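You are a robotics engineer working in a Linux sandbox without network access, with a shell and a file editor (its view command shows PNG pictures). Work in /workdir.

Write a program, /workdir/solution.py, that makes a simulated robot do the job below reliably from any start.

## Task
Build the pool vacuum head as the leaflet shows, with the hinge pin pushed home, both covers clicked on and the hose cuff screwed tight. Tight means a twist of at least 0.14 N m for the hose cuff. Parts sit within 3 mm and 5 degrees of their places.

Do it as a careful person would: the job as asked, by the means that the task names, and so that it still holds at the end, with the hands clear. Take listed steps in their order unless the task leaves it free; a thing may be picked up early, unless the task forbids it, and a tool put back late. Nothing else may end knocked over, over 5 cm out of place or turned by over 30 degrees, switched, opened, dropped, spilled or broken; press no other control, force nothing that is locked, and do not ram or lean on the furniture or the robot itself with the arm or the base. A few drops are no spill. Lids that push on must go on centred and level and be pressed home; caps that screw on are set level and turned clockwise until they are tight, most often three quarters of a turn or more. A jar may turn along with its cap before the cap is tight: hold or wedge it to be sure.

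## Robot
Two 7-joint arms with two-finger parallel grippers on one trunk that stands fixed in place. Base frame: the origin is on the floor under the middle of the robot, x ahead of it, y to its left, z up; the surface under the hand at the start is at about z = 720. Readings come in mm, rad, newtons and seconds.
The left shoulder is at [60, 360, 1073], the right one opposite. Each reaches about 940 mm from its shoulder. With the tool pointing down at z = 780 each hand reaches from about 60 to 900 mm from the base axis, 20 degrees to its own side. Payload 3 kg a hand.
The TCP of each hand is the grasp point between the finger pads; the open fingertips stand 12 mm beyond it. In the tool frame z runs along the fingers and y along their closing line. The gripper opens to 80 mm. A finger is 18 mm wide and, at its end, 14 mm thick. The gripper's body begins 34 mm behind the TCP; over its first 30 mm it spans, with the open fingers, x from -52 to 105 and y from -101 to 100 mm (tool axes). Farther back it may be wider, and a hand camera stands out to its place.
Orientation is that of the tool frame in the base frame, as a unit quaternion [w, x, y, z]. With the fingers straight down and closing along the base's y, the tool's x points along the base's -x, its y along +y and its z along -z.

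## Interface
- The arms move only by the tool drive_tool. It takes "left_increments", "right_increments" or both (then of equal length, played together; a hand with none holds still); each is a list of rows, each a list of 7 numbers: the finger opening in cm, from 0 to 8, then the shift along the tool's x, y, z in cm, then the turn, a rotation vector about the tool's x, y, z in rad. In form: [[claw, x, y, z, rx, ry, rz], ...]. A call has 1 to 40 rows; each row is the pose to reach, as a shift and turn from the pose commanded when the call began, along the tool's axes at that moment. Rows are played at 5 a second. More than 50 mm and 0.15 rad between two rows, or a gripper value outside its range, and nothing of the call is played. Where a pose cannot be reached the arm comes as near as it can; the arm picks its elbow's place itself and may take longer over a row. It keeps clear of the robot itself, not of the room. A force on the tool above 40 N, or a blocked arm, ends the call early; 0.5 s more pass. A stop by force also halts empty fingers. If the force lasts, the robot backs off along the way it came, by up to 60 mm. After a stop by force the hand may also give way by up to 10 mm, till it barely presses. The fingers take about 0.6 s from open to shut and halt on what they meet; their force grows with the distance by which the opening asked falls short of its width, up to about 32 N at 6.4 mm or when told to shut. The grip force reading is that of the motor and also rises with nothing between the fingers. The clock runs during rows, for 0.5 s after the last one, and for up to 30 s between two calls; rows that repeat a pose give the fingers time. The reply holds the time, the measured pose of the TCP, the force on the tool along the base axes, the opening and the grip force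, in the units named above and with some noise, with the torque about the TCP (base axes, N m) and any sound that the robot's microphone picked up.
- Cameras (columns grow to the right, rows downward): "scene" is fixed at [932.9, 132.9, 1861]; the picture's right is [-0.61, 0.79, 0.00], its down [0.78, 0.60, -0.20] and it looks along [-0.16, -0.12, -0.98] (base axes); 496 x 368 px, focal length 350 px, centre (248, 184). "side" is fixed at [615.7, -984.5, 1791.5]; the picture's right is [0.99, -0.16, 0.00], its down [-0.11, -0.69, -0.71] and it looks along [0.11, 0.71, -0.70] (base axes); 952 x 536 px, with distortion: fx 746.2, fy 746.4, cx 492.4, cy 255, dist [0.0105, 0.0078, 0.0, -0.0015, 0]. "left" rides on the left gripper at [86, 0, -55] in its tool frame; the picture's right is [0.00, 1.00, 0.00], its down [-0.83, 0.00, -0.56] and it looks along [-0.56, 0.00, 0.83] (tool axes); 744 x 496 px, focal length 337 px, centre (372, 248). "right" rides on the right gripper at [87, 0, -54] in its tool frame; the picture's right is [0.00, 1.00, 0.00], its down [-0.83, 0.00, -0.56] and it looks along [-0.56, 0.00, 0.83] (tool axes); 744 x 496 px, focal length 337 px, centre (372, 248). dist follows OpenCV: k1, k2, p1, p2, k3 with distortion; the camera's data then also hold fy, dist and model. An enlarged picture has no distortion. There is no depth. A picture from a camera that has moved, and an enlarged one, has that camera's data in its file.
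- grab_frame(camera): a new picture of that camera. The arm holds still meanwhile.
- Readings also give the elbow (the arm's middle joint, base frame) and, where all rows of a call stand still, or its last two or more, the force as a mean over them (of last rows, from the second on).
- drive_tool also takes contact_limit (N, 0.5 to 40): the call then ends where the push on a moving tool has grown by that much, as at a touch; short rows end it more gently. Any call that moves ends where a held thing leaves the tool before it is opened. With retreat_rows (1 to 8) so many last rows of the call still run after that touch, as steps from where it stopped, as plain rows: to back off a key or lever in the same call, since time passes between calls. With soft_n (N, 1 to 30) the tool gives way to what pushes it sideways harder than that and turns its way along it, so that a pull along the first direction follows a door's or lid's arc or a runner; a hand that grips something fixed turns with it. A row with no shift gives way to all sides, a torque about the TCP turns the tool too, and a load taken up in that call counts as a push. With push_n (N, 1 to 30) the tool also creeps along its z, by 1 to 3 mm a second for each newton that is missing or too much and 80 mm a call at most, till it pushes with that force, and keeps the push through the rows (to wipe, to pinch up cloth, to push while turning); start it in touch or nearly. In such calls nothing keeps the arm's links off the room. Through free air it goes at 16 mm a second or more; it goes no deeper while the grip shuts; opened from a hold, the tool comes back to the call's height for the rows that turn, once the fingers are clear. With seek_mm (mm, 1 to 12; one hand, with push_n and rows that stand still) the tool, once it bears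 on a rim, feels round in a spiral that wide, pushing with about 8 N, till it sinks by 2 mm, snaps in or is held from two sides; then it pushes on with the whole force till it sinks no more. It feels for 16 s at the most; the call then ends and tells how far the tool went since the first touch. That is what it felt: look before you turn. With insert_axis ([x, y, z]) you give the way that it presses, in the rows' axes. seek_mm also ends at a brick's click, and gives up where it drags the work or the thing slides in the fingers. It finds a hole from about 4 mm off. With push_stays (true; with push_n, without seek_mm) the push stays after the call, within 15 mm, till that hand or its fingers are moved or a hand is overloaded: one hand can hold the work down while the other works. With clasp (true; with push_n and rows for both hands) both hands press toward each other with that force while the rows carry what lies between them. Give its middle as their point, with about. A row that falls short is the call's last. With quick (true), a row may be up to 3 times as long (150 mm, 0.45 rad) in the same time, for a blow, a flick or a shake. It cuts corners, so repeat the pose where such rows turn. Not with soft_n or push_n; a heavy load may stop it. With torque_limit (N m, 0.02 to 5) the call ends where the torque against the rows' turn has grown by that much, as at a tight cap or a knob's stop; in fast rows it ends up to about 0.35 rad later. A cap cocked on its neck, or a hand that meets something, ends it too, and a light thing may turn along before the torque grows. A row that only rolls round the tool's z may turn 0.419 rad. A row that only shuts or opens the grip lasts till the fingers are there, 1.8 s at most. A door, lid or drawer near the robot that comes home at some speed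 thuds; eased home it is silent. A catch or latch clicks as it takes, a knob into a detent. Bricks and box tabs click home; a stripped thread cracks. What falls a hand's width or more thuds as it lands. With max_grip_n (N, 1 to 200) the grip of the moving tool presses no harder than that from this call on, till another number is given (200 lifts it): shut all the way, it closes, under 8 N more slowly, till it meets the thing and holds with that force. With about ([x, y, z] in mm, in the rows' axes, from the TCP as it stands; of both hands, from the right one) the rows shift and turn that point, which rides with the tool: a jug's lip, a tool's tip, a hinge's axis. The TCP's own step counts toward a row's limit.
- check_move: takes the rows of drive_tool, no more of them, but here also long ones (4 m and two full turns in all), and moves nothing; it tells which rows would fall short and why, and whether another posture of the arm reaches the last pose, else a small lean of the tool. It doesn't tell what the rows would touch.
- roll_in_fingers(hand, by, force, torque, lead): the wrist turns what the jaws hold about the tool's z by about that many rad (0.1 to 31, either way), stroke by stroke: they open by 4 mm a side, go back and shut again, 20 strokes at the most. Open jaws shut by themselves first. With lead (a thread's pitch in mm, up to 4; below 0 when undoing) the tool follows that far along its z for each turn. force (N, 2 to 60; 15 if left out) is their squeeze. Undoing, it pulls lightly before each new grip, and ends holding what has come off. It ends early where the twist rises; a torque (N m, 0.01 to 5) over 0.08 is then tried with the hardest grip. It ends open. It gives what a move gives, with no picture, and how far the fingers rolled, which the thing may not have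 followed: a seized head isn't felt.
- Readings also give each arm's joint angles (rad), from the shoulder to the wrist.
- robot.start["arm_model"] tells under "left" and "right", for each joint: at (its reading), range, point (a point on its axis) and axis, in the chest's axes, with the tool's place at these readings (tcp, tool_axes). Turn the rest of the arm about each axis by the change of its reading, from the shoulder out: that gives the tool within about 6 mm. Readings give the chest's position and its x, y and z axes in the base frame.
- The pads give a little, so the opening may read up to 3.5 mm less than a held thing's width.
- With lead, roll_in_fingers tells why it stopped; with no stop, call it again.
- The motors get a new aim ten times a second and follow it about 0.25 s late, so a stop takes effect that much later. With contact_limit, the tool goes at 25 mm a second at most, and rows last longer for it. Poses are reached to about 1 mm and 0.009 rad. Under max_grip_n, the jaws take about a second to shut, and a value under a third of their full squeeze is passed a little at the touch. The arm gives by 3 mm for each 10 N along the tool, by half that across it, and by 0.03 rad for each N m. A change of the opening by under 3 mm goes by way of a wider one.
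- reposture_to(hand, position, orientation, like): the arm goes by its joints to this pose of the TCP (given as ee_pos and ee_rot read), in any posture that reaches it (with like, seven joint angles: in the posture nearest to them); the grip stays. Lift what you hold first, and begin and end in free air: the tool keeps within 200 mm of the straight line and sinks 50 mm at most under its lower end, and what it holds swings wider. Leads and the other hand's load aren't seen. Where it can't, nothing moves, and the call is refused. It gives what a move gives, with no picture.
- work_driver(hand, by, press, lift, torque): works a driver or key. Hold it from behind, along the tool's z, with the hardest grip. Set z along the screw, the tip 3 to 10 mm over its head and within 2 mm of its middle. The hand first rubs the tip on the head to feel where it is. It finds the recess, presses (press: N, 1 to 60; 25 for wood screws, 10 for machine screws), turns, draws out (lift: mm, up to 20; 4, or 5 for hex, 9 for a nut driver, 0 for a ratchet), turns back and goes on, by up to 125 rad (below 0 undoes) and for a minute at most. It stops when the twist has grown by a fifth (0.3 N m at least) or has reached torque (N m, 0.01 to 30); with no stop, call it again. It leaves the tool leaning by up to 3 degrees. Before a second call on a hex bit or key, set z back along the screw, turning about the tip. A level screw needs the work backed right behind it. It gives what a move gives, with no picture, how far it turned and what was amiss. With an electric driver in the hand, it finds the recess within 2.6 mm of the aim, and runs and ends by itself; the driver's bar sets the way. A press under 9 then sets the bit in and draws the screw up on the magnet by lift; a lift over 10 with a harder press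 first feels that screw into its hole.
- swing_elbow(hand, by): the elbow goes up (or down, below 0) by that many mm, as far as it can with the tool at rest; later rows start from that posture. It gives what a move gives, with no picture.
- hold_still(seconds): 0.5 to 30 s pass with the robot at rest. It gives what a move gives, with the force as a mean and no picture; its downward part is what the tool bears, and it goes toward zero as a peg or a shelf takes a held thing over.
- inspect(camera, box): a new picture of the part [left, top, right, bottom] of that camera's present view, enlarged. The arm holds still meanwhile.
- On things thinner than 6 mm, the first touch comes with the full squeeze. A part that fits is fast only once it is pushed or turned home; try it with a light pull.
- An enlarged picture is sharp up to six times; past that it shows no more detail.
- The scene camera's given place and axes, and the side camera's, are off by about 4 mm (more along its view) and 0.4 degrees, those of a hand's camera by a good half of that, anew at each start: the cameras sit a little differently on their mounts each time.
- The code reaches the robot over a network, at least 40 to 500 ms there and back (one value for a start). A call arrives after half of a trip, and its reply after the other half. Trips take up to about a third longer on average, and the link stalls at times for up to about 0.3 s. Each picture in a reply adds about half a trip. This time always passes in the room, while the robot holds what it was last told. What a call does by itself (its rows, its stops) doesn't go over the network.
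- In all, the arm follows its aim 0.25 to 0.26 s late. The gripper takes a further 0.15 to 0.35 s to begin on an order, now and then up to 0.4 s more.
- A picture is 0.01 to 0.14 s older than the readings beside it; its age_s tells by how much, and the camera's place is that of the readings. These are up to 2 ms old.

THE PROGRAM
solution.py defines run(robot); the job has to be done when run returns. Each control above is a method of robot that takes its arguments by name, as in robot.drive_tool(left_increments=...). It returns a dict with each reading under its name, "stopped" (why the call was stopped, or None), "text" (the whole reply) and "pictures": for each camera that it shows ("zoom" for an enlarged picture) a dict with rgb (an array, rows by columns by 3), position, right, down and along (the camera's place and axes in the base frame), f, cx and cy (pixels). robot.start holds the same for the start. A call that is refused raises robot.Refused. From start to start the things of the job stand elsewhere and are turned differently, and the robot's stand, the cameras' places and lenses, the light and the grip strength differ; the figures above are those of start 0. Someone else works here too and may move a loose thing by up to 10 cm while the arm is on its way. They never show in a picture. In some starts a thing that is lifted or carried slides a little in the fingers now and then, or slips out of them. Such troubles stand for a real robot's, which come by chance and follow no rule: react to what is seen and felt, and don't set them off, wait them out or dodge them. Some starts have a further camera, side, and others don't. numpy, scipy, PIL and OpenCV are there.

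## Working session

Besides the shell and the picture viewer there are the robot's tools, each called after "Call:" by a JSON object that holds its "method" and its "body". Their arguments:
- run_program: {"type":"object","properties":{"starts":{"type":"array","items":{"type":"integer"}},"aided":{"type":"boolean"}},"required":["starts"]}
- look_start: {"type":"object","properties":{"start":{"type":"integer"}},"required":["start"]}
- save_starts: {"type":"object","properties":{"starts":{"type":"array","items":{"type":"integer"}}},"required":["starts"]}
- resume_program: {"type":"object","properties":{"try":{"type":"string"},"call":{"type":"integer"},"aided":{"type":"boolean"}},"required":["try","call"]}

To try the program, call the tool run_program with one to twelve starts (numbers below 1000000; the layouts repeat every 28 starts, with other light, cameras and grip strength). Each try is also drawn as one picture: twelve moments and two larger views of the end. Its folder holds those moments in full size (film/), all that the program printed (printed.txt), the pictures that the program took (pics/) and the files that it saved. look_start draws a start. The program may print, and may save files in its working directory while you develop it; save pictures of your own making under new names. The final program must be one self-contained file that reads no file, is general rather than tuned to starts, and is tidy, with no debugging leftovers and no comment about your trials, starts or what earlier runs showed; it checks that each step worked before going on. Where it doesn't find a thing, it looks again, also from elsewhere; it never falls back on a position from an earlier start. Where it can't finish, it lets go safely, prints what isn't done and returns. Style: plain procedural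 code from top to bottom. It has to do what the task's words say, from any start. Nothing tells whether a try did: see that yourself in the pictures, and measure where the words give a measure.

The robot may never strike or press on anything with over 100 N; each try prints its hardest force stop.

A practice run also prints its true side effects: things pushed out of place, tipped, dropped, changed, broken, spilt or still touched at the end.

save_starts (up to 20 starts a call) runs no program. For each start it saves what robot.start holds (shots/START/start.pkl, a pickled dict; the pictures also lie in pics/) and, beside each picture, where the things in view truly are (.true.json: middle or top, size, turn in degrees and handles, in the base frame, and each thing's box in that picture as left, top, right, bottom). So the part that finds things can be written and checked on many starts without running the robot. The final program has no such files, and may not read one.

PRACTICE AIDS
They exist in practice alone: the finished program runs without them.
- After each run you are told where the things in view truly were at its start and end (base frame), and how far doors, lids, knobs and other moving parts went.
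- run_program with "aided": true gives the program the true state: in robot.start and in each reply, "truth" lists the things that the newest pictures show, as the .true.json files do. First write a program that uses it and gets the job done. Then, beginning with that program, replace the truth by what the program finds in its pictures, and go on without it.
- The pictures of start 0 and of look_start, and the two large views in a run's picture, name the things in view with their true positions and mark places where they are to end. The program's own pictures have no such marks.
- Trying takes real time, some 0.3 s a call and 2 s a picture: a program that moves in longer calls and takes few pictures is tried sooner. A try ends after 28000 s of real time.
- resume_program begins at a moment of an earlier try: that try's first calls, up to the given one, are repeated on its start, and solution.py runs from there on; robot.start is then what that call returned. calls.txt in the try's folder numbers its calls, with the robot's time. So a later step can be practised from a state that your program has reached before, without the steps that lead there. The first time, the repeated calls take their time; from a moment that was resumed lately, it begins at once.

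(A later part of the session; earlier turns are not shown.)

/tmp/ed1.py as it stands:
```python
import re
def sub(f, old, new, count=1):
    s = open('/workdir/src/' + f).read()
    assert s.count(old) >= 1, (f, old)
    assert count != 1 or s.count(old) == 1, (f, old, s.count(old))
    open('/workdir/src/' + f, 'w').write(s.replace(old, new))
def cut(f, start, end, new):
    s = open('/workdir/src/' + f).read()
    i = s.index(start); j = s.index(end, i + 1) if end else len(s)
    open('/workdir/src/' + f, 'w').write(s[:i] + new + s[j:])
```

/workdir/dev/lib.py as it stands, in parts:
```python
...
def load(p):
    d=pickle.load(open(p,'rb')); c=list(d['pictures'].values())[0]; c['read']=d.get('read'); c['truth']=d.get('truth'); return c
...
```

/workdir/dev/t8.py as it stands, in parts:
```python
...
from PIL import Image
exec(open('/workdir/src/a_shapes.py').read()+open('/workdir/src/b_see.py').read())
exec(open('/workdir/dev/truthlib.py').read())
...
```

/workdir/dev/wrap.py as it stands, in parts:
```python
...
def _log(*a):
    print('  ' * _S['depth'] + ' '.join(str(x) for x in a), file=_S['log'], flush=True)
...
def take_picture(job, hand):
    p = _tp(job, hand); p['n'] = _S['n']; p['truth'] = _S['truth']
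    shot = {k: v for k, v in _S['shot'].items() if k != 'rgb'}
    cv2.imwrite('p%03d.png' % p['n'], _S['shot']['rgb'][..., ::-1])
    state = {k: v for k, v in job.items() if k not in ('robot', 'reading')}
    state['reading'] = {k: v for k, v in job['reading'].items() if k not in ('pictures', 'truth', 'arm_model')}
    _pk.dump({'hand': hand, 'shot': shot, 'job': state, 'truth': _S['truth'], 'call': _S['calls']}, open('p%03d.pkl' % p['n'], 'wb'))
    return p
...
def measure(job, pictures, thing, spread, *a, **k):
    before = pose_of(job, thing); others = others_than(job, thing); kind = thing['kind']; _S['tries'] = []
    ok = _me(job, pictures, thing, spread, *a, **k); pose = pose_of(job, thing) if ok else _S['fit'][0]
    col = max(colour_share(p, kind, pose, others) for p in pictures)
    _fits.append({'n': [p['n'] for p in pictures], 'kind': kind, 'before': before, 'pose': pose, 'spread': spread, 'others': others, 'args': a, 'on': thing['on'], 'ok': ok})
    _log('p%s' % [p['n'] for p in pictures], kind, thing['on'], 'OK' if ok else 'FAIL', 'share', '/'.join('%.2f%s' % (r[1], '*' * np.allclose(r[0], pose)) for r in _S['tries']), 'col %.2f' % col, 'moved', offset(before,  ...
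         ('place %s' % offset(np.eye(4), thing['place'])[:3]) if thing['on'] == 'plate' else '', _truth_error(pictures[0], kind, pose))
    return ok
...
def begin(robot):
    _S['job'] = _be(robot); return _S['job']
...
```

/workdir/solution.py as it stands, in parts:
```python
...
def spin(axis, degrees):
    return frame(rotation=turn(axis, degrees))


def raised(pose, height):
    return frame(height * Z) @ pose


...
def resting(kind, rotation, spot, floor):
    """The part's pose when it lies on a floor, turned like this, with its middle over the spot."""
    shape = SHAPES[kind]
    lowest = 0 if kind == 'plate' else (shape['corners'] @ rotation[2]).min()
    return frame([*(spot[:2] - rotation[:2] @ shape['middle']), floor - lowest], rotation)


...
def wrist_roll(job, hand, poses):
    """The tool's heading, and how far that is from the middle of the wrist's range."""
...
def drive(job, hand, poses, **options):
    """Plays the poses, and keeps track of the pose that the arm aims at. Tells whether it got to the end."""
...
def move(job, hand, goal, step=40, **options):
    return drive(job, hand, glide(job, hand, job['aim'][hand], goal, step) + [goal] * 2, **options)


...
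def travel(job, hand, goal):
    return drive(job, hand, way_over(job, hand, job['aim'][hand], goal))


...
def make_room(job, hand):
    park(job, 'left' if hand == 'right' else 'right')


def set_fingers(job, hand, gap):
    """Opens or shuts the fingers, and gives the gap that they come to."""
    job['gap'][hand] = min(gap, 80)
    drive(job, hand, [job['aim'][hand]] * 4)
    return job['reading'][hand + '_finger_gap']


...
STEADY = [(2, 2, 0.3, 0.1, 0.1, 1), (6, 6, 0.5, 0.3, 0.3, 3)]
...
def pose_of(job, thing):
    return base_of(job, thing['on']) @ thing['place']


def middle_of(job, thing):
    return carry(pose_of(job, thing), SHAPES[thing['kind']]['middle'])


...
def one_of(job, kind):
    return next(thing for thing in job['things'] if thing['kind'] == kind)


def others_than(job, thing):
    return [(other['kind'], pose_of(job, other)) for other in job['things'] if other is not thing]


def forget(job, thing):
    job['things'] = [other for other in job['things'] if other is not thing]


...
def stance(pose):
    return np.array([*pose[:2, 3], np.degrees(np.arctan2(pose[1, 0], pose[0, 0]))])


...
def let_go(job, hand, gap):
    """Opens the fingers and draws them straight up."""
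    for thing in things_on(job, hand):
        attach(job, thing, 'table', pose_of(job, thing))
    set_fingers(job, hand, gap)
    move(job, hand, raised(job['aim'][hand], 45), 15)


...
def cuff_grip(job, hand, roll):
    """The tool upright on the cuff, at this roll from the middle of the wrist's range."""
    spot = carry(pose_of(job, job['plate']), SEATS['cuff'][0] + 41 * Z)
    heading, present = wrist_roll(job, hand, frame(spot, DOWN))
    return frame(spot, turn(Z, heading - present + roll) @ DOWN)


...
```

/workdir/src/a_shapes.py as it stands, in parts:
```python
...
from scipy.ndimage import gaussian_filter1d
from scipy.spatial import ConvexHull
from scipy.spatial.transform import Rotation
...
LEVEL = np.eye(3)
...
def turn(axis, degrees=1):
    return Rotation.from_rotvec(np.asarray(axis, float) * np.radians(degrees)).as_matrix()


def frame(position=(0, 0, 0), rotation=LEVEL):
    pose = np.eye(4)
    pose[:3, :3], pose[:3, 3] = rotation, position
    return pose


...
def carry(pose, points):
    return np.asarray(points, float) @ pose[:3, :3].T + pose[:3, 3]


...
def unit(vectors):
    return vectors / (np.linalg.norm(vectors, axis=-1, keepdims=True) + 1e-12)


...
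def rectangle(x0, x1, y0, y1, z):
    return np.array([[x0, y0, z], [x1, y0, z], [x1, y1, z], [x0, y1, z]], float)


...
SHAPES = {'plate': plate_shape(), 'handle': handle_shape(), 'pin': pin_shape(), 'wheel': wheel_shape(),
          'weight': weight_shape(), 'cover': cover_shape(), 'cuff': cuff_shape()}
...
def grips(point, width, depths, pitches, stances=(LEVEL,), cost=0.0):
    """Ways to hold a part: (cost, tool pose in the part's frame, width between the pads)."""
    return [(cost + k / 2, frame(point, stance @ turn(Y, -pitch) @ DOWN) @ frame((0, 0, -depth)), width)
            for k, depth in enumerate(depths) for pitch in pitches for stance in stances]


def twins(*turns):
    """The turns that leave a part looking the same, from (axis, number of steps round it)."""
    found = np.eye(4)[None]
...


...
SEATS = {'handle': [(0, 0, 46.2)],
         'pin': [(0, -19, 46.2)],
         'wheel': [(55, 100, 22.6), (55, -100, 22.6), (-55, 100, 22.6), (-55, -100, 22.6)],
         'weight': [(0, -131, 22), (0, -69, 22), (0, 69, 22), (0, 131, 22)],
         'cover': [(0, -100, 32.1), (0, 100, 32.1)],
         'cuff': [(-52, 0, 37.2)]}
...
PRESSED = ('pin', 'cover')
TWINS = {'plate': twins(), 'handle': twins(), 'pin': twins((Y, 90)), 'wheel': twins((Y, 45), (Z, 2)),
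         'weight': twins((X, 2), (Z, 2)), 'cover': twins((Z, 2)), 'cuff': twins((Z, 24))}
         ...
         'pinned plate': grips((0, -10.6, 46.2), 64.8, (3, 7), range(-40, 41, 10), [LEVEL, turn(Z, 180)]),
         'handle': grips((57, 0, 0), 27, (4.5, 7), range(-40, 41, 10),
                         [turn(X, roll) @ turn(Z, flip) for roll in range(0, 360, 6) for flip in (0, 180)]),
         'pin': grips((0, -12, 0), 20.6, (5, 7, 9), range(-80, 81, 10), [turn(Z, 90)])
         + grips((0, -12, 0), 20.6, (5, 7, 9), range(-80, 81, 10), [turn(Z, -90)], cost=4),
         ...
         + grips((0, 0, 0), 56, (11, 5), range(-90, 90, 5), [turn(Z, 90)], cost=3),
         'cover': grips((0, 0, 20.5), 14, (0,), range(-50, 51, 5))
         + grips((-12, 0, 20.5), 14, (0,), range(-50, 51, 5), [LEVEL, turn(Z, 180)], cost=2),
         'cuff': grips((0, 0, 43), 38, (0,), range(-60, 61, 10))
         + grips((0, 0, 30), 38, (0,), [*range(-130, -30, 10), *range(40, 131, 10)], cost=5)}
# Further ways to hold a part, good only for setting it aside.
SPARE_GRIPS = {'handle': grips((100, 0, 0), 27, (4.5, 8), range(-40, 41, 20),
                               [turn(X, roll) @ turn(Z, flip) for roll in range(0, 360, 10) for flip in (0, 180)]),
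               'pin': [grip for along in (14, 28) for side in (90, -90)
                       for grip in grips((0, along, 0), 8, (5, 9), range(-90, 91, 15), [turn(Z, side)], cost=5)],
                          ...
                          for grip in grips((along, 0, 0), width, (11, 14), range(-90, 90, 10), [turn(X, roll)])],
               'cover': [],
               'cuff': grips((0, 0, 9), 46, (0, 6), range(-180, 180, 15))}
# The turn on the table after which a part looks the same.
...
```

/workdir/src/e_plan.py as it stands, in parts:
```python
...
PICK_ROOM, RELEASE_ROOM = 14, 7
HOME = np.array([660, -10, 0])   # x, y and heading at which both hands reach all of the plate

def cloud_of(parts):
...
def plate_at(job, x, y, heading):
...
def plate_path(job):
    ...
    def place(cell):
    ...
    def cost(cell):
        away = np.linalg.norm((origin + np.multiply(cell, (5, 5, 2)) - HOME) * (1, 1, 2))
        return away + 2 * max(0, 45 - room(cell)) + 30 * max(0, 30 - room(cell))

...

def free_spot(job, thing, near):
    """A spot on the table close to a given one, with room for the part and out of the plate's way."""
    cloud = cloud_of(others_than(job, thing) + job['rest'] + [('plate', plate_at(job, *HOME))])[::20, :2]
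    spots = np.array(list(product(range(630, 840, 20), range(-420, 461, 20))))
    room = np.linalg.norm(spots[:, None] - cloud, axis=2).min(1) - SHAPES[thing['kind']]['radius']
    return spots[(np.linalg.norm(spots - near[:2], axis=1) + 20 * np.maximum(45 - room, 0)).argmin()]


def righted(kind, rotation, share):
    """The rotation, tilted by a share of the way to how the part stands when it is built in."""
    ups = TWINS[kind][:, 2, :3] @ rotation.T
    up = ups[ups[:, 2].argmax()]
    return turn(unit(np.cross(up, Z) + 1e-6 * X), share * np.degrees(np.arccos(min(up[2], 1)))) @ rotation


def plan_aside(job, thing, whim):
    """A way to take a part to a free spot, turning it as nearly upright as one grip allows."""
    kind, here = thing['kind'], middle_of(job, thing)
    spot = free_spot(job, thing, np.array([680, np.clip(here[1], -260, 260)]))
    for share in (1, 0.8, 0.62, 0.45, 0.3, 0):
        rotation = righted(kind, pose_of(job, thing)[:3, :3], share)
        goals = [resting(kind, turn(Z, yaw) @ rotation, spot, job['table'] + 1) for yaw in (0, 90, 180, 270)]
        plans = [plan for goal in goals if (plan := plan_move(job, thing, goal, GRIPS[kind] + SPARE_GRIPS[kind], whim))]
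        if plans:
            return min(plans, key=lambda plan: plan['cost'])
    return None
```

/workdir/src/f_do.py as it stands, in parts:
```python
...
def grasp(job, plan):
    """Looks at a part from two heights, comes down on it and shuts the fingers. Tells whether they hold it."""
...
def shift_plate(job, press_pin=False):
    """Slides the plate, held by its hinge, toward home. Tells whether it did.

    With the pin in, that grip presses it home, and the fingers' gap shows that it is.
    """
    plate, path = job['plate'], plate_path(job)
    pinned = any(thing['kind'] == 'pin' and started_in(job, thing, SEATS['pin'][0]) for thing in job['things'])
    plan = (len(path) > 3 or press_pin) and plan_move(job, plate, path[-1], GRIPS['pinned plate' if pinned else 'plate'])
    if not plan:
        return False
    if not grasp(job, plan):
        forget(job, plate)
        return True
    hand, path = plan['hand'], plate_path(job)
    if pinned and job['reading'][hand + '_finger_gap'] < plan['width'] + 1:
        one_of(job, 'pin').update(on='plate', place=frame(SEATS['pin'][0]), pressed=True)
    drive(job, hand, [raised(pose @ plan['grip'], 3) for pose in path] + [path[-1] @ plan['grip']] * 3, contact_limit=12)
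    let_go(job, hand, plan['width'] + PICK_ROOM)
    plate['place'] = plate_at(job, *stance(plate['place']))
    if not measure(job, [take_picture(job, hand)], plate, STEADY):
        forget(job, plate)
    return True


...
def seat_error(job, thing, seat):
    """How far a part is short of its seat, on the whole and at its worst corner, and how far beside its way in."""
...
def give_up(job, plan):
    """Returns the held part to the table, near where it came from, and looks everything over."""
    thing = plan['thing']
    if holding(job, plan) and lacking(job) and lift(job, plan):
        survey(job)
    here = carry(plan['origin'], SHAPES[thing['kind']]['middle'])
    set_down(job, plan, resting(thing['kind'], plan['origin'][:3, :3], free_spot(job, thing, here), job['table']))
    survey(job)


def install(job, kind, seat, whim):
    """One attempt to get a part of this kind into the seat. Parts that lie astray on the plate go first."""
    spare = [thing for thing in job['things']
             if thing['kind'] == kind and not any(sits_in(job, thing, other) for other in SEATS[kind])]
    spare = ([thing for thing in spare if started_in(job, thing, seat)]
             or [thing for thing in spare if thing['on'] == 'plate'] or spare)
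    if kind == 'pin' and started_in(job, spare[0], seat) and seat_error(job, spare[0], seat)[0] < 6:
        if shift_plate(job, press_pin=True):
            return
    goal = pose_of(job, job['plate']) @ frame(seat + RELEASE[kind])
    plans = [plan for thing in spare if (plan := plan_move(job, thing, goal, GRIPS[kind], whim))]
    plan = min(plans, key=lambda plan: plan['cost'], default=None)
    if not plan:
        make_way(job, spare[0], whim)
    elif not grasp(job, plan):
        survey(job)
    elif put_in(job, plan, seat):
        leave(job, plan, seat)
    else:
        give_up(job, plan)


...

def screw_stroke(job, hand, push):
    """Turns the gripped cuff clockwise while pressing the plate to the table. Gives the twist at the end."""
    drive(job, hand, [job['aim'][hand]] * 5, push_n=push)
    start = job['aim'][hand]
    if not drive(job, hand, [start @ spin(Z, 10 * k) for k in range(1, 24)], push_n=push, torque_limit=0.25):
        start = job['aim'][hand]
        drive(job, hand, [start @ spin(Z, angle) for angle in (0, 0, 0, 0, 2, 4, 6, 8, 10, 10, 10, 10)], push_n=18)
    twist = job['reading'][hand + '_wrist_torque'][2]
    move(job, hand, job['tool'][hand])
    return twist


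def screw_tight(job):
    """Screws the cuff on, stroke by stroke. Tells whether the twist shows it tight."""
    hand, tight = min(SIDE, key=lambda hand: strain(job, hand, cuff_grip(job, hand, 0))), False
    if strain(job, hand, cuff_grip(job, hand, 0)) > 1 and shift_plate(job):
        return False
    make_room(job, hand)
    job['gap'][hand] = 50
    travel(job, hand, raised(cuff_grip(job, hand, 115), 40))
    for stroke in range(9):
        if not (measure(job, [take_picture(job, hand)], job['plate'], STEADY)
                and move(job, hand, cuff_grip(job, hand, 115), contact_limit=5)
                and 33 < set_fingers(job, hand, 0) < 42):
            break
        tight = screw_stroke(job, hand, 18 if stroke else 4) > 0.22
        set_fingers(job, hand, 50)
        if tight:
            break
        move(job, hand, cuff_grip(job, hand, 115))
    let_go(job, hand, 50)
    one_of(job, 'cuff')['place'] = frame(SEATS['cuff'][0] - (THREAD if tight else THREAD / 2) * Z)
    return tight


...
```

```bash
cd /workdir && grep -c -i "crack" runs/023_start*/log.txt; cat > dev/mkresume.py <<'EOF'
# mkresume.py RUN N FILE: solution.py that goes on from picture N of RUN with build() as defined in FILE
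import sys,glob,base64,pickle
run,n,f=sys.argv[1],int(sys.argv[2]),sys.argv[3]
d=pickle.load(open(f'/workdir/runs/{run}/p{n:03d}.pkl','rb'))
src=''.join(open(x).read() for x in sorted(glob.glob('/workdir/src/[a-y]_*.py')))
src+='\n\nimport pickle as _p, base64 as _b\ndef begin(robot):\n    job=_p.loads(_b.b64decode(%r)); job["robot"]=robot; job["reading"]={**job["reading"], **robot.start}; return job\n'%base64.b64encode(pickle.dumps(d['job']))
src+=open(f).read()+open('/workdir/dev/wrap.py').read()
open('/workdir/solution.py','w').write(src); print('call',d['call'])
EOF
cat > dev/r1.py <<'EOF'
def build(job):
    hand='left'; make_room(job, hand); job['gap'][hand] = 50
    travel(job, hand, raised(cuff_grip(job, hand, 115), 40))
    def say(tag):
        r=job['reading']; print(tag,'roll %.1f'%wrist_roll(job,hand,job['tool'][hand])[1],'z',r[hand+'_ee_pos'][2],'gap',r[hand+'_finger_gap'],'Fz',r[hand+'_force'][2],'Tz',r[hand+'_wrist_torque'][2],'S' if r['stopped'] else '', 'CRACK' if 'crack' in r['text'] else '')
    for stroke in range(4):
        measure(job, [take_picture(job, hand)], job['plate'], STEADY); print(stance(job['plate']['place']))
        move(job, hand, cuff_grip(job, hand, 115), contact_limit=5); set_fingers(job, hand, 0)
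        start=job['aim'][hand]
        if stroke<3:
            drive(job, hand, [start @ spin(Z, 10 * k) for k in range(1, 24)], push_n=4, torque_limit=0.2); say('stroke')
            move(job, hand, job['tool'][hand]); set_fingers(job, hand, 50); move(job, hand, cuff_grip(job, hand, 115))
    drive(job, hand, [start @ spin(Z, 10 * k) for k in range(1, 14)], push_n=4, torque_limit=0.2); say('part')
    for k in range(30):
        start=job['aim'][hand]; drive(job, hand, [start @ spin(Z, 4)]*3, push_n=4)
        t=job['reading'][hand+'_wrist_torque'][2]
        if t>0.04 or k%5==0: say(k)
        if t>0.4: break
    for k in range(4):
        start=job['aim'][hand]; drive(job, hand, [start @ spin(Z, -2)]*3, push_n=4); say('back')
    for k in range(8):
        start=job['aim'][hand]; drive(job, hand, [start @ spin(Z, 2)]*3, push_n=4); say('on')
    set_fingers(job, hand, 50); measure(job, [take_picture(job, hand)], job['plate'], STEADY); print(stance(job['plate']['place']))
    let_go(job, hand, 50)
EOF
grep -B3 "^> screw_tight" runs/023_start0/log.txt | head -2 | cut -c1-60; python dev/mkresume.py 023_start0 113 dev/r1.py; grep grab runs/023_start0/calls.txt | sed -n '113p'
```

```text
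runs/023_start0/log.txt:0
runs/023_start1/log.txt:0
runs/023_start10/log.txt:0
runs/023_start6/log.txt:0
    p[113] cuff plate OK share 0.89* col 1.00 moved [-0.1  0
  < leave None
call 339
339 633.5 s grab_frame
```

Call:
{"method": "resume_program", "body": {"try": "023_start0", "call": 339, "aided": true}}

```text
start 0: the program ran to its end; ended at 772 s after 75 calls; force stops 0; side effects: none; picture: runs/024_start0/film.png
truly, at the start (base frame, mm): vacuum head plate middle [746.0, 52.0, 749.0], turned -75.0 degrees; pole handle middle [704.0, -162.0, 733.0], turned -80.0 degrees; hinge pin middle [592.0, -199.0, 730.0], turned -103.0 degrees; vacuum head wheel middle [831.0, -213.0, 748.0], turned -77.0 degrees; ballast weight middle [641.0, 452.0, 728.0], turned -118.0 degrees; vacuum head wheel middle [844.0, -271.0, 748.0], turned -77.0 degrees; ballast weight middle [674.0, 377.0, 728.0], turned -92.0 degrees; vacuum head wheel middle [855.0, -330.0, 748.0], turned -77.0 degrees; ballast weight middle [618.0, 330.0, 728.0], turned -69.0 degrees; vacuum head wheel middle [871.0, -388.0, 748.0], turned -77.0 degrees; ballast weight middle [641.0, 261.0, 728.0], turned -62.0 degrees; wheel cover middle [883.0, 405.0, 730.0], turned -93.0 degrees; wheel cover middle [815.0, 290.0, 730.0], turned -90.0 degrees; hose cuff middle [699.0, -285.0, 748.0], turned -81.0 degrees; wheel rest middle [850.0, -301.0, 725.0], turned -77.0 degrees
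truly, at the end (base frame, mm): vacuum head plate middle [664.0, -23.0, 749.0], turned -97.0 degrees; pole handle middle [722.0, -29.0, 766.0], turned -96.0 degrees; hinge pin middle [662.0, -38.0, 765.0], turned -97.0 degrees; vacuum head wheel middle [707.0, -128.0, 743.0], turned -97.0 degrees; ballast weight middle [649.0, -154.0, 742.0], turned -97.0 degrees; vacuum head wheel middle [731.0, 71.0, 743.0], turned -97.0 degrees; ballast weight middle [672.0, 46.0, 742.0], turned -98.0 degrees; vacuum head wheel middle [621.0, 83.0, 743.0], turned -97.0 degrees; vacuum head wheel middle [598.0, -117.0, 743.0], turned -97.0 degrees; ballast weight middle [655.0, -91.0, 742.0], turned -97.0 degrees; wheel cover middle [676.0, 77.0, 763.0], turned -97.0 degrees; wheel cover middle [652.0, -122.0, 764.0], turned -96.0 degrees; hose cuff middle [612.0, -16.0, 778.0], turned 107.0 degrees; slotted lateral middle [761.0, -552.0, 734.0], turned -87.0 degrees; slotted lateral middle [751.0, -618.0, 734.0], turned -92.0 degrees
[659.1 -12.3  -0.8]
stroke roll -114.8 z 796.7 gap 37.2 Fz 1.6 Tz 0.01  
[661.7 -14.7  -0.5]
stroke roll -115.2 z 796.4 gap 36.3 Fz 2.7 Tz -0.02  
[662.5 -15.6  -0.3]
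stroke roll -115.4 z 796.6 gap 37.3 Fz 2.9 Tz 0.0  
[663.2 -16.2  -0.1]
part roll -15.0 z 797.1 gap 37.5 Fz 4.9 Tz -0.06  
0 roll -18.9 z 797.1 gap 37.5 Fz 4.2 Tz -0.01  
2 roll -27.3 z 797.0 gap 37.5 Fz 4.3 Tz 0.05  
5 roll -39.2 z 796.9 gap 37.5 Fz 4.8 Tz 0.03  
10 roll -58.9 z 796.8 gap 37.5 Fz 4.1 Tz 0.01  
11 roll -62.9 z 796.7 gap 37.5 Fz 4.6 Tz 0.05  
15 roll -78.8 z 796.6 gap 37.5 Fz 4.2 Tz -0.03  
16 roll -83.0 z 796.6 gap 37.5 Fz 3.4 Tz 0.05  
17 roll -87.0 z 796.4 gap 37.5 Fz 3.8 Tz 0.06  
18 roll -90.9 z 796.4 gap 37.5 Fz 3.9 Tz 0.07  
19 roll -94.7 z 796.4 gap 37.5 Fz 3.6 Tz 0.12  
20 roll -98.9 z 796.3 gap 37.5 Fz 5.2 Tz 0.15  
21 roll -102.8 z 796.3 gap 37.5 Fz 3.2 Tz 0.19  
22 roll -106.7 z 796.3 gap 37.5 Fz 5.2 Tz 0.24  
23 roll -110.4 z 796.3 gap 37.5 Fz 5.6 Tz 0.37  
24 roll -114.3 z 796.2 gap 37.3 Fz 4.0 Tz 0.4  
25 roll -118.5 z 796.4 gap 36.8 Fz 4.8 Tz 0.3  
26 roll -121.9 z 796.3 gap 36.5 Fz 5.6 Tz 0.41  
back roll -121.4 z 796.3 gap 36.5 Fz 5.9 Tz -0.19  
back roll -119.5 z 796.3 gap 36.5 Fz 3.4 Tz -0.22  
back roll -117.5 z 796.3 gap 36.5 Fz 3.3 Tz -0.24  
back roll -115.4 z 796.3 gap 36.5 Fz 3.5 Tz -0.23  
on roll -116.7 z 796.3 gap 36.5 Fz 2.9 Tz 0.24  
on roll -118.4 z 796.3 gap 36.5 Fz 4.4 Tz 0.21  
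on roll -120.6 z 796.3 gap 36.5 Fz 3.7 Tz 0.21  
on roll -122.1 z 796.3 gap 36.5 Fz 5.0 Tz 0.54  
on roll -123.8 z 796.3 gap 36.5 Fz 3.4 Tz 0.67  
on roll -126.0 z 796.3 gap 36.5 Fz 5.5 Tz 0.57  
on roll -128.3 z 796.1 gap 36.5 Fz 3.3 Tz 0.51  
on roll -129.8 z 796.1 gap 36.5 Fz 4.0 Tz 0.58  
[664.6 -23.8  -6.9]
pictures 5 calls 75 real 897 failed fits 0 {'drops': 0, 'surveys': 0, 'inspects': 0, 'installs': 0, 'aside': 0, 'pushes': 0}
```

```bash
cd /workdir && cat > /tmp/e.py <<'EOF'
exec(open('/tmp/ed1.py').read())
sub('a_shapes.py', "'handle': twins(), 'pin'", "'handle': twins((X, 2)), 'pin'")
sub('a_shapes.py', "from scipy.spatial import ConvexHull", "from scipy.spatial import ConvexHull, KDTree")
cut('a_shapes.py', "         'handle': grips((57, 0, 0)", "         'pin': grips((0, -12", """         'handle': [grip for flip, cost in ((0, 0), (180, 3)) for roll in range(-90, 90, 6)
                    for grip in grips((57, 0, 0), 27, (4.5, 7), range(-20, 21, 10), [turn(X, roll) @ turn(Z, flip)], cost)],
""")
cut('a_shapes.py', "         'cover': grips((0, 0, 20.5)", "         'cuff': grips((0, 0, 43)", """         'cover': grips((0, 0, 20.5), 14, (0,), range(-25, 26, 5)),
""")
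cut('a_shapes.py', "SPARE_GRIPS = {", "               'pin': [grip", """SPARE_GRIPS = {'handle': [grip for along in (57, 100) for flip in (0, 180) for roll in range(-90, 90, 10) for grip in
                          grips((along, 0, 0), 27, (4.5, 8), range(-40, 41, 20), [turn(X, roll) @ turn(Z, flip)], 2)],
""")
sub('a_shapes.py', "               'cover': [],\n", "               'cover': grips((-12, 0, 20.5), 14, (0,), range(-50, 51, 5), [LEVEL, turn(Z, 180)]),\n")
sub('e_plan.py', "        return away + 2 * max(0, 45 - room(cell)) + 30 * max(0, 30 - room(cell))",
"""        overhang = FRONT - carry(place(cell), rectangle(-90, 90, -150, 150, 0))[:, 0].min()
        return away + 2 * max(0, 45 - room(cell)) + 30 * max(0, 30 - room(cell)) + 3 * max(0, overhang)""")
sub('e_plan.py', "HOME = np", "FRONT = 555   # the table's near edge\nHOME = np")
cut('e_plan.py', "def free_spot", "def righted", '''def free_place(job, thing, rotation, near):
    """A pose on the table close to a given spot, with room for the part and out of the plate's way."""
    kind = thing['kind']
    taken = KDTree(cloud_of(others_than(job, thing) + job['rest'] + [('plate', plate_at(job, *HOME))])[:, :2])
    spots = np.array(list(product(range(630, 840, 15), range(-380, 461, 15))))
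    points = spots[:, None] + carry(resting(kind, rotation, np.zeros(2), 0), SHAPES[kind]['skin'][:80])[:, :2]
    room = np.minimum(taken.query(points, distance_upper_bound=50)[0], points[..., 0] - FRONT).min(1)
    costs = np.linalg.norm(spots - near[:2], axis=1) + 20 * np.maximum(40 - room, 0)
    return resting(kind, rotation, spots[costs.argmin()], job['table'] + 1)


''')
cut('e_plan.py', "    kind, here = thing['kind'], middle_of(job, thing)\n", "        plans = [plan", """    kind, near = thing['kind'], np.array([680, np.clip(middle_of(job, thing)[1], -260, 260)])
    for share in (1, 0.8, 0.62, 0.45, 0.3, 0):
        rotation = righted(kind, pose_of(job, thing)[:3, :3], share)
        goals = [free_place(job, thing, turn(Z, yaw) @ rotation, near) for yaw in (0, 90, 180, 270)]
""")
sub('f_do.py', "resting(thing['kind'], plan['origin'][:3, :3], free_spot(job, thing, here), job['table']))", "free_place(job, thing, plan['origin'][:3, :3], here))")
sub('f_do.py', """    if not plan:
        return False
    if not grasp(job, plan):
        forget(job, plate)
""", """    if not plan:
        return False
    if pinned:
        plan['pick'] = frame(-seat_error(job, one_of(job, 'pin'), SEATS['pin'][0])[0] / 2 * Y) @ plan['pick']
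    if not grasp(job, plan):
        forget(job, plate)
""")
sub('f_do.py', "seat_error(job, spare[0], seat)[0] < 6:", "seat_error(job, spare[0], seat)[0] < 9.5:")
cut('f_do.py', "def screw_stroke", "def screw_tight", '''def screw_stroke(job, hand):
    """Turns the gripped cuff clockwise and gives the twist at the end.

    The arm backs off where the twist stops it, so the rest of the way goes in small steps.
    """
    start = job['aim'][hand]
    if not drive(job, hand, [start @ spin(Z, 10 * k) for k in range(1, 23)], push_n=6, torque_limit=0.2):
        for _ in range(14):
            drive(job, hand, [job['aim'][hand] @ spin(Z, 3)] * 3, push_n=6)
            if job['reading'][hand + '_wrist_torque'][2] > 0.33:
                break
    return job['reading'][hand + '_wrist_torque'][2]


''')
sub('f_do.py', "        tight = screw_stroke(job, hand, 18 if stroke else 4) > 0.22\n", "        tight = screw_stroke(job, hand) > 0.28\n")
sub('f_do.py', "    for stroke in range(9):\n", "    for _ in range(8):\n")
EOF
python /tmp/e.py && python - <<'EOF'
s=open('/workdir/dev/wrap.py').read()
if '_DROP' not in s:
    s+='''
# injected drops, for testing the recovery only
import os as _os
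_DROP = globals().get('_DROP', {})
_rng = np.random.default_rng()
def _drop(job, plan, shift):
    hand = plan['hand']; a = job['aim'][hand]; _log('INJECT drop', plan['thing']['kind'], shift)
    job['gap'][hand] = min(80, plan['width'] + 25)
    drive(job, hand, [a] * 2 + [frame(shift * k / 3) @ a for k in (1, 2, 3)] + [frame(shift) @ a] * 2); move(job, hand, raised(job['aim'][hand], 40)); set_fingers(job, hand, 0)
_lu = line_up
def line_up(job, plan, seat):
    k = plan['thing']['kind']
    if 'plate' in _DROP.get(k, ()):
        _DROP[k].remove('plate'); hand = plan['hand']
        move(job, hand, frame([*_rng.normal(size=2) * 15, 10]) @ job['aim'][hand]); _drop(job, plan, np.r_[_rng.normal(size=2) * 10, 10]); return False
    return _lu(job, plan, seat)
_li = lift
def lift(job, plan):
    ok = _li(job, plan); k = plan['thing']['kind']
    if ok and 'table' in _DROP.get(k, ()):
        _DROP[k].remove('table'); hand = plan['hand']
        move(job, hand, raised(job['aim'][hand], _rng.uniform(10, 45)) @ spin(unit(_rng.normal(size=3)), 12)); _drop(job, plan, np.r_[_rng.normal(size=2) * 25, 20]); return False
    return ok
'''
    open('/workdir/dev/wrap.py','w').write(s)
EOF
cat > dev/mk.sh <<'EOF'
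cd /workdir; (cat src/[a-y]_*.py; echo; echo "$1"; cat dev/wrap.py) > solution.py; python -c "import ast;ast.parse(open('solution.py').read())"
EOF
(python dev/plan_all.py 1 10 21 8 > /tmp/pa0.txt 2>&1 &  python dev/plan_all.py 14 20 26 3 > /tmp/pa1.txt 2>&1; wait); sort -n /tmp/pa0.txt /tmp/pa1.txt; sh dev/mk.sh "_DROP={'pin':['table'],'wheel':['table'],'weight':['table'],'cuff':['table']}"
```

```text
1 P[659, 9, 3]l2 |ha r1 |pi r6 P[659, -11, -1]r1 |wh r7 r7 r8 r9 |we l5 l6 l3 l3 |co l1 P[659, -11, -1]False ASIDE:cover l1 |cu r0 11s
3 P[661, 31, 5]l1 |ha r1 |pi r4 P[661, -9, -1]r1 |wh r7 r6 r7 r7 |we l5 l6 l3 l3 |co l1 l6 |cu r0 13s
8 P[723, 37, -19]l1 |ha l3 |pi r6 P[658, -13, -1]l1 |wh r7 r6 r7 r6 |we l5 l6 l3 l3 |co l1 l1 |cu r0 14s
10 P[752, 67, -10]l2 |ha P[752, 67, -10]False ASIDE:handle P[662, 12, 4]l1 r1 |pi r4 P[662, 12, 4]r1 |wh r8 r6 r6 r6 |we l5 l6 l3 l4 |co l1 l1 |cu r0 31s
14 P[721, 60, -39]l2 |ha l10 |pi r5 P[661, -10, -1]l1 |wh r7 r6 r7 r7 |we l5 l6 l3 l3 |co l1 l2 |cu r0 15s
20 P[755, 33, 10]l4 |ha l6 |pi r6 P[660, -12, 0]r2 |wh r7 r6 r7 r7 |we l5 l6 l3 l4 |co l1 l3 |cu r0 14s
21 P[666, 33, -3]l2 |ha r2 |pi r5 P[661, -7, 1]l1 |wh r7 r6 r7 r7 |we l5 l6 l6 l3 |co l1 P[661, -7, 1]False ASIDE:cover l1 |cu r0 13s
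26 P[714, 20, -35]l1 |ha r6 |pi r6 P[659, -40, 1]l1 |wh r6 r6 r7 r6 |we r5 l6 l3 l3 |co l2 l1 |cu r0 16s
```

```bash
cd /workdir && ls && wc -l src/*.py && cat dev/mk.sh dev/wrap.py dev/brief.sh && cat /tmp/ed1.py
```

```text
dev
dump.py
dump.txt
m0.png
m1.png
pics
runs
shots
solution.py
src
start0
  316 src/a_shapes.py
  328 src/b_see.py
  126 src/c_move.py
  259 src/d_find.py
  147 src/e_plan.py
  361 src/f_do.py
 1537 total
cd /workdir; (cat src/[a-y]_*.py; echo; echo "$1"; cat dev/wrap.py) > solution.py; python -c "import ast;ast.parse(open('solution.py').read())"


# ================================================================ development wrapper
import pickle as _pk, time as _time, traceback as _tb
np.set_printoptions(suppress=True, precision=1, linewidth=200)
_KIND = {'vacuum head plate':'plate','pole handle':'handle','hinge pin':'pin','vacuum head wheel':'wheel','ballast weight':'weight','wheel cover':'cover','hose cuff':'cuff'}
_S = {'n': 0, 'calls': 0, 'depth': 0, 'truth': None, 'log': open('log.txt', 'w'), 't0': _time.time()}
def _log(*a):
    print('  ' * _S['depth'] + ' '.join(str(x) for x in a), file=_S['log'], flush=True)
class _Robot:
    def __init__(s, r): s.r = r; s.start = r.start; s.Refused = r.Refused
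    def __getattr__(s, name):
        def call(**kw):
            _S['calls'] += 1
            rep = getattr(s.r, name)(**kw)
            if name == 'grab_frame':
                _S['shot'] = rep['pictures'][kw['camera']]; _S['truth'] = rep.get('truth'); _S['n'] += 1
            elif name == 'drive_tool':
                h = 'left' if 'left_increments' in kw else 'right'
                extra = [l for l in rep['text'].split('\n') if not l.startswith(('stopped', 'stops so', 'left_', 'right_', 'chest', 'time_s', 'right joints', 'left joints'))]
                _log('c%d t%.0f' % (_S['calls'], rep['time_s']), h[0], len(kw[h + '_increments']), rep[h + '_ee_pos'], 'gap', rep[h + '_finger_gap'], 'F', rep[h + '_force'], 'Tz', rep[h + '_wrist_torque'][2],
                     {k: v for k, v in kw.items() if 'incr' not in k} or '', 'STOP ' + rep['stopped'].split(':')[-1][:40] if rep['stopped'] else '', extra or '')
            return rep
        return call
def _trace(name, show=lambda *a, **k: '', out=lambda r: r):
    f = globals()[name]
    def g(*a, **k):
        _log('>', name, show(*a, **k)); _S['depth'] += 1
        try: r = f(*a, **k)
        finally: _S['depth'] -= 1
        _log('<', name, out(r)); return r
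    globals()[name] = g
_tp = take_picture
def take_picture(job, hand):
    p = _tp(job, hand); p['n'] = _S['n']; p['truth'] = _S['truth']
    shot = {k: v for k, v in _S['shot'].items() if k != 'rgb'}
    cv2.imwrite('p%03d.png' % p['n'], _S['shot']['rgb'][..., ::-1])
    state = {k: v for k, v in job.items() if k not in ('robot', 'reading')}
    state['reading'] = {k: v for k, v in job['reading'].items() if k not in ('pictures', 'truth', 'arm_model')}
    _pk.dump({'hand': hand, 'shot': shot, 'job': state, 'truth': _S['truth'], 'call': _S['calls']}, open('p%03d.pkl' % p['n'], 'wb'))
    return p
_fe = fit_edges
_S['tries'] = []
def fit_edges(pictures, kind, pose, spread, others, *a, **k):
    r = _fe(pictures, kind, pose, spread, others, *a, **k); _S['fit'] = r; _S['tries'].append(r); _S['pics'] = pictures
    return r
def _truth_error(pic, kind, pose):
    if not pic.get('truth'): return ''
    c = SHAPES[kind]['middle'] if kind != 'plate' else np.array([0, 0, 29.])
    d = [carry(pose, c) - t['centre'] for t in pic['truth'] if _KIND.get(t['name']) == kind]
    return 'true_err %s' % min(d, key=np.linalg.norm) if d else 'no truth'
_me = measure
_fits = []
def measure(job, pictures, thing, spread, *a, **k):
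    before = pose_of(job, thing); others = others_than(job, thing); kind = thing['kind']; _S['tries'] = []
    ok = _me(job, pictures, thing, spread, *a, **k); pose = pose_of(job, thing) if ok else _S['fit'][0]
    col = max(colour_share(p, kind, pose, others) for p in pictures)
    _fits.append({'n': [p['n'] for p in pictures], 'kind': kind, 'before': before, 'pose': pose, 'spread': spread, 'others': others, 'args': a, 'on': thing['on'], 'ok': ok})
    _log('p%s' % [p['n'] for p in pictures], kind, thing['on'], 'OK' if ok else 'FAIL', 'share', '/'.join('%.2f%s' % (r[1], '*' * np.allclose(r[0], pose)) for r in _S['tries']), 'col %.2f' % col, 'moved', offset(before, pose),
         ('place %s' % offset(np.eye(4), thing['place'])[:3]) if thing['on'] == 'plate' else '', _truth_error(pictures[0], kind, pose))
    return ok
_ft = find_tumbled
def find_tumbled(job, kind, spot, guesses=()):
    n = len(job['things']); _S['tries'] = []; others = others_than(job, None); t0 = _time.time()
    _log('> find_tumbled', kind, spot); _S['depth'] += 1
    try: _ft(job, kind, spot, guesses)
    finally: _S['depth'] -= 1
    ok = len(job['things']) > n; tries = _S['tries'][1::2]
    if tries:
        pose = pose_of(job, job['things'][-1]) if ok else max(tries, key=lambda r: r[1])[0]
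        _fits.append({'n': [p['n'] for p in _S['pics']], 'kind': kind, 'before': pose, 'pose': pose, 'others': others, 'on': 'tumbled', 'ok': ok})
        _log('< find_tumbled', ok, [p['n'] for p in _S['pics']], '/'.join('%.2f%s' % (r[1], '*' * np.allclose(r[0], pose)) for r in tries), offset(np.eye(4), pose), _truth_error(_S['pics'][0], kind, pose), '%.0fs' % (_time.time() - t0))
def _things(job): return 'lacking %s ' % lacking(job) + ' '.join('%s%s' % (t['kind'], middle_of(job, t).round().astype(int)) for t in things_on(job, 'table'))
def _plan(p): return p and '%s cost %.1f grip %s' % (p['hand'], p['cost'], offset(frame(rotation=DOWN), p['grip']))
_trace('survey', out=lambda r: _things(_S['job']))
_trace('calibrate', lambda job, hand: hand, lambda r: (r, round(_S['fit'][1], 2), _S['job']['table'], [offset(_S['job']['listed mount'][h], _S['job']['mount'][h]).round(2).tolist() for h in SIDE]))
_gr = grasp
def grasp(job, plan):
    _log('plan', plan['thing']['kind'], middle_of(job, plan['thing']), _plan(plan)); return _gr(job, plan)
_trace('install', lambda job, kind, seat, whim: (kind, seat, whim, 'real %.0f s' % (_time.time() - _S['t0'])))
for _n in ('shift_plate', 'grasp', 'line_up', 'push_in', 'put_in', 'give_up', 'set_down', 'make_way', 'leave', 'screw_tight', 'inspect', 'find_plate'):
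    if _n in globals(): _trace(_n)
_be = begin
def begin(robot):
    _S['job'] = _be(robot); return _S['job']
_run = run
def run(robot):
    try: _run(_Robot(robot))
    except Exception: _log(_tb.format_exc()); raise
    finally:
        _pk.dump(_fits, open('fits.pkl', 'wb'))
        print('pictures', _S['n'], 'calls', _S['calls'], 'real', round(_time.time() - _S['t0']), 'failed fits', sum(not f['ok'] for f in _fits), {k: open('log.txt').read().count(v) for k, v in dict(drops='left the tool', surveys='> survey', inspects='> inspect', installs='> install', aside='> make_way', pushes='> push_in').items()})

# injected drops, for testing the recovery only
import os as _os
_DROP = globals().get('_DROP', {})
_rng = np.random.default_rng()
def _drop(job, plan, shift):
    hand = plan['hand']; a = job['aim'][hand]; _log('INJECT drop', plan['thing']['kind'], shift)
    job['gap'][hand] = min(80, plan['width'] + 25)
    drive(job, hand, [a] * 2 + [frame(shift * k / 3) @ a for k in (1, 2, 3)] + [frame(shift) @ a] * 2); move(job, hand, raised(job['aim'][hand], 40)); set_fingers(job, hand, 0)
_lu = line_up
def line_up(job, plan, seat):
    k = plan['thing']['kind']
    if 'plate' in _DROP.get(k, ()):
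        _DROP[k].remove('plate'); hand = plan['hand']
        move(job, hand, frame([*_rng.normal(size=2) * 15, 10]) @ job['aim'][hand]); _drop(job, plan, np.r_[_rng.normal(size=2) * 10, 10]); return False
    return _lu(job, plan, seat)
_li = lift
def lift(job, plan):
    ok = _li(job, plan); k = plan['thing']['kind']
    if ok and 'table' in _DROP.get(k, ()):
        _DROP[k].remove('table'); hand = plan['hand']
        move(job, hand, raised(job['aim'][hand], _rng.uniform(10, 45)) @ spin(unit(_rng.normal(size=3)), 12)); _drop(job, plan, np.r_[_rng.normal(size=2) * 25, 20]); return False
    return ok
# brief.sh RUN: the unusual lines of a log
grep -v "^ *c[0-9]" /workdir/runs/$1/log.txt | grep -v " OK share\|True$\|^ *> \(line_up\|push_in\|put_in\|grasp\|leave\|find_plate\|set_down\|shift_plate\)\|None$\|FAIL share 0.00\|^ *plan \|calibrate" | cut -c1-${2:-170}
import re
def sub(f, old, new, count=1):
    s = open('/workdir/src/' + f).read()
    assert s.count(old) >= 1, (f, old)
    assert count != 1 or s.count(old) == 1, (f, old, s.count(old))
    open('/workdir/src/' + f, 'w').write(s.replace(old, new))
def cut(f, start, end, new):
    s = open('/workdir/src/' + f).read()
    i = s.index(start); j = s.index(end, i + 1) if end else len(s)
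    open('/workdir/src/' + f, 'w').write(s[:i] + new + s[j:])
```

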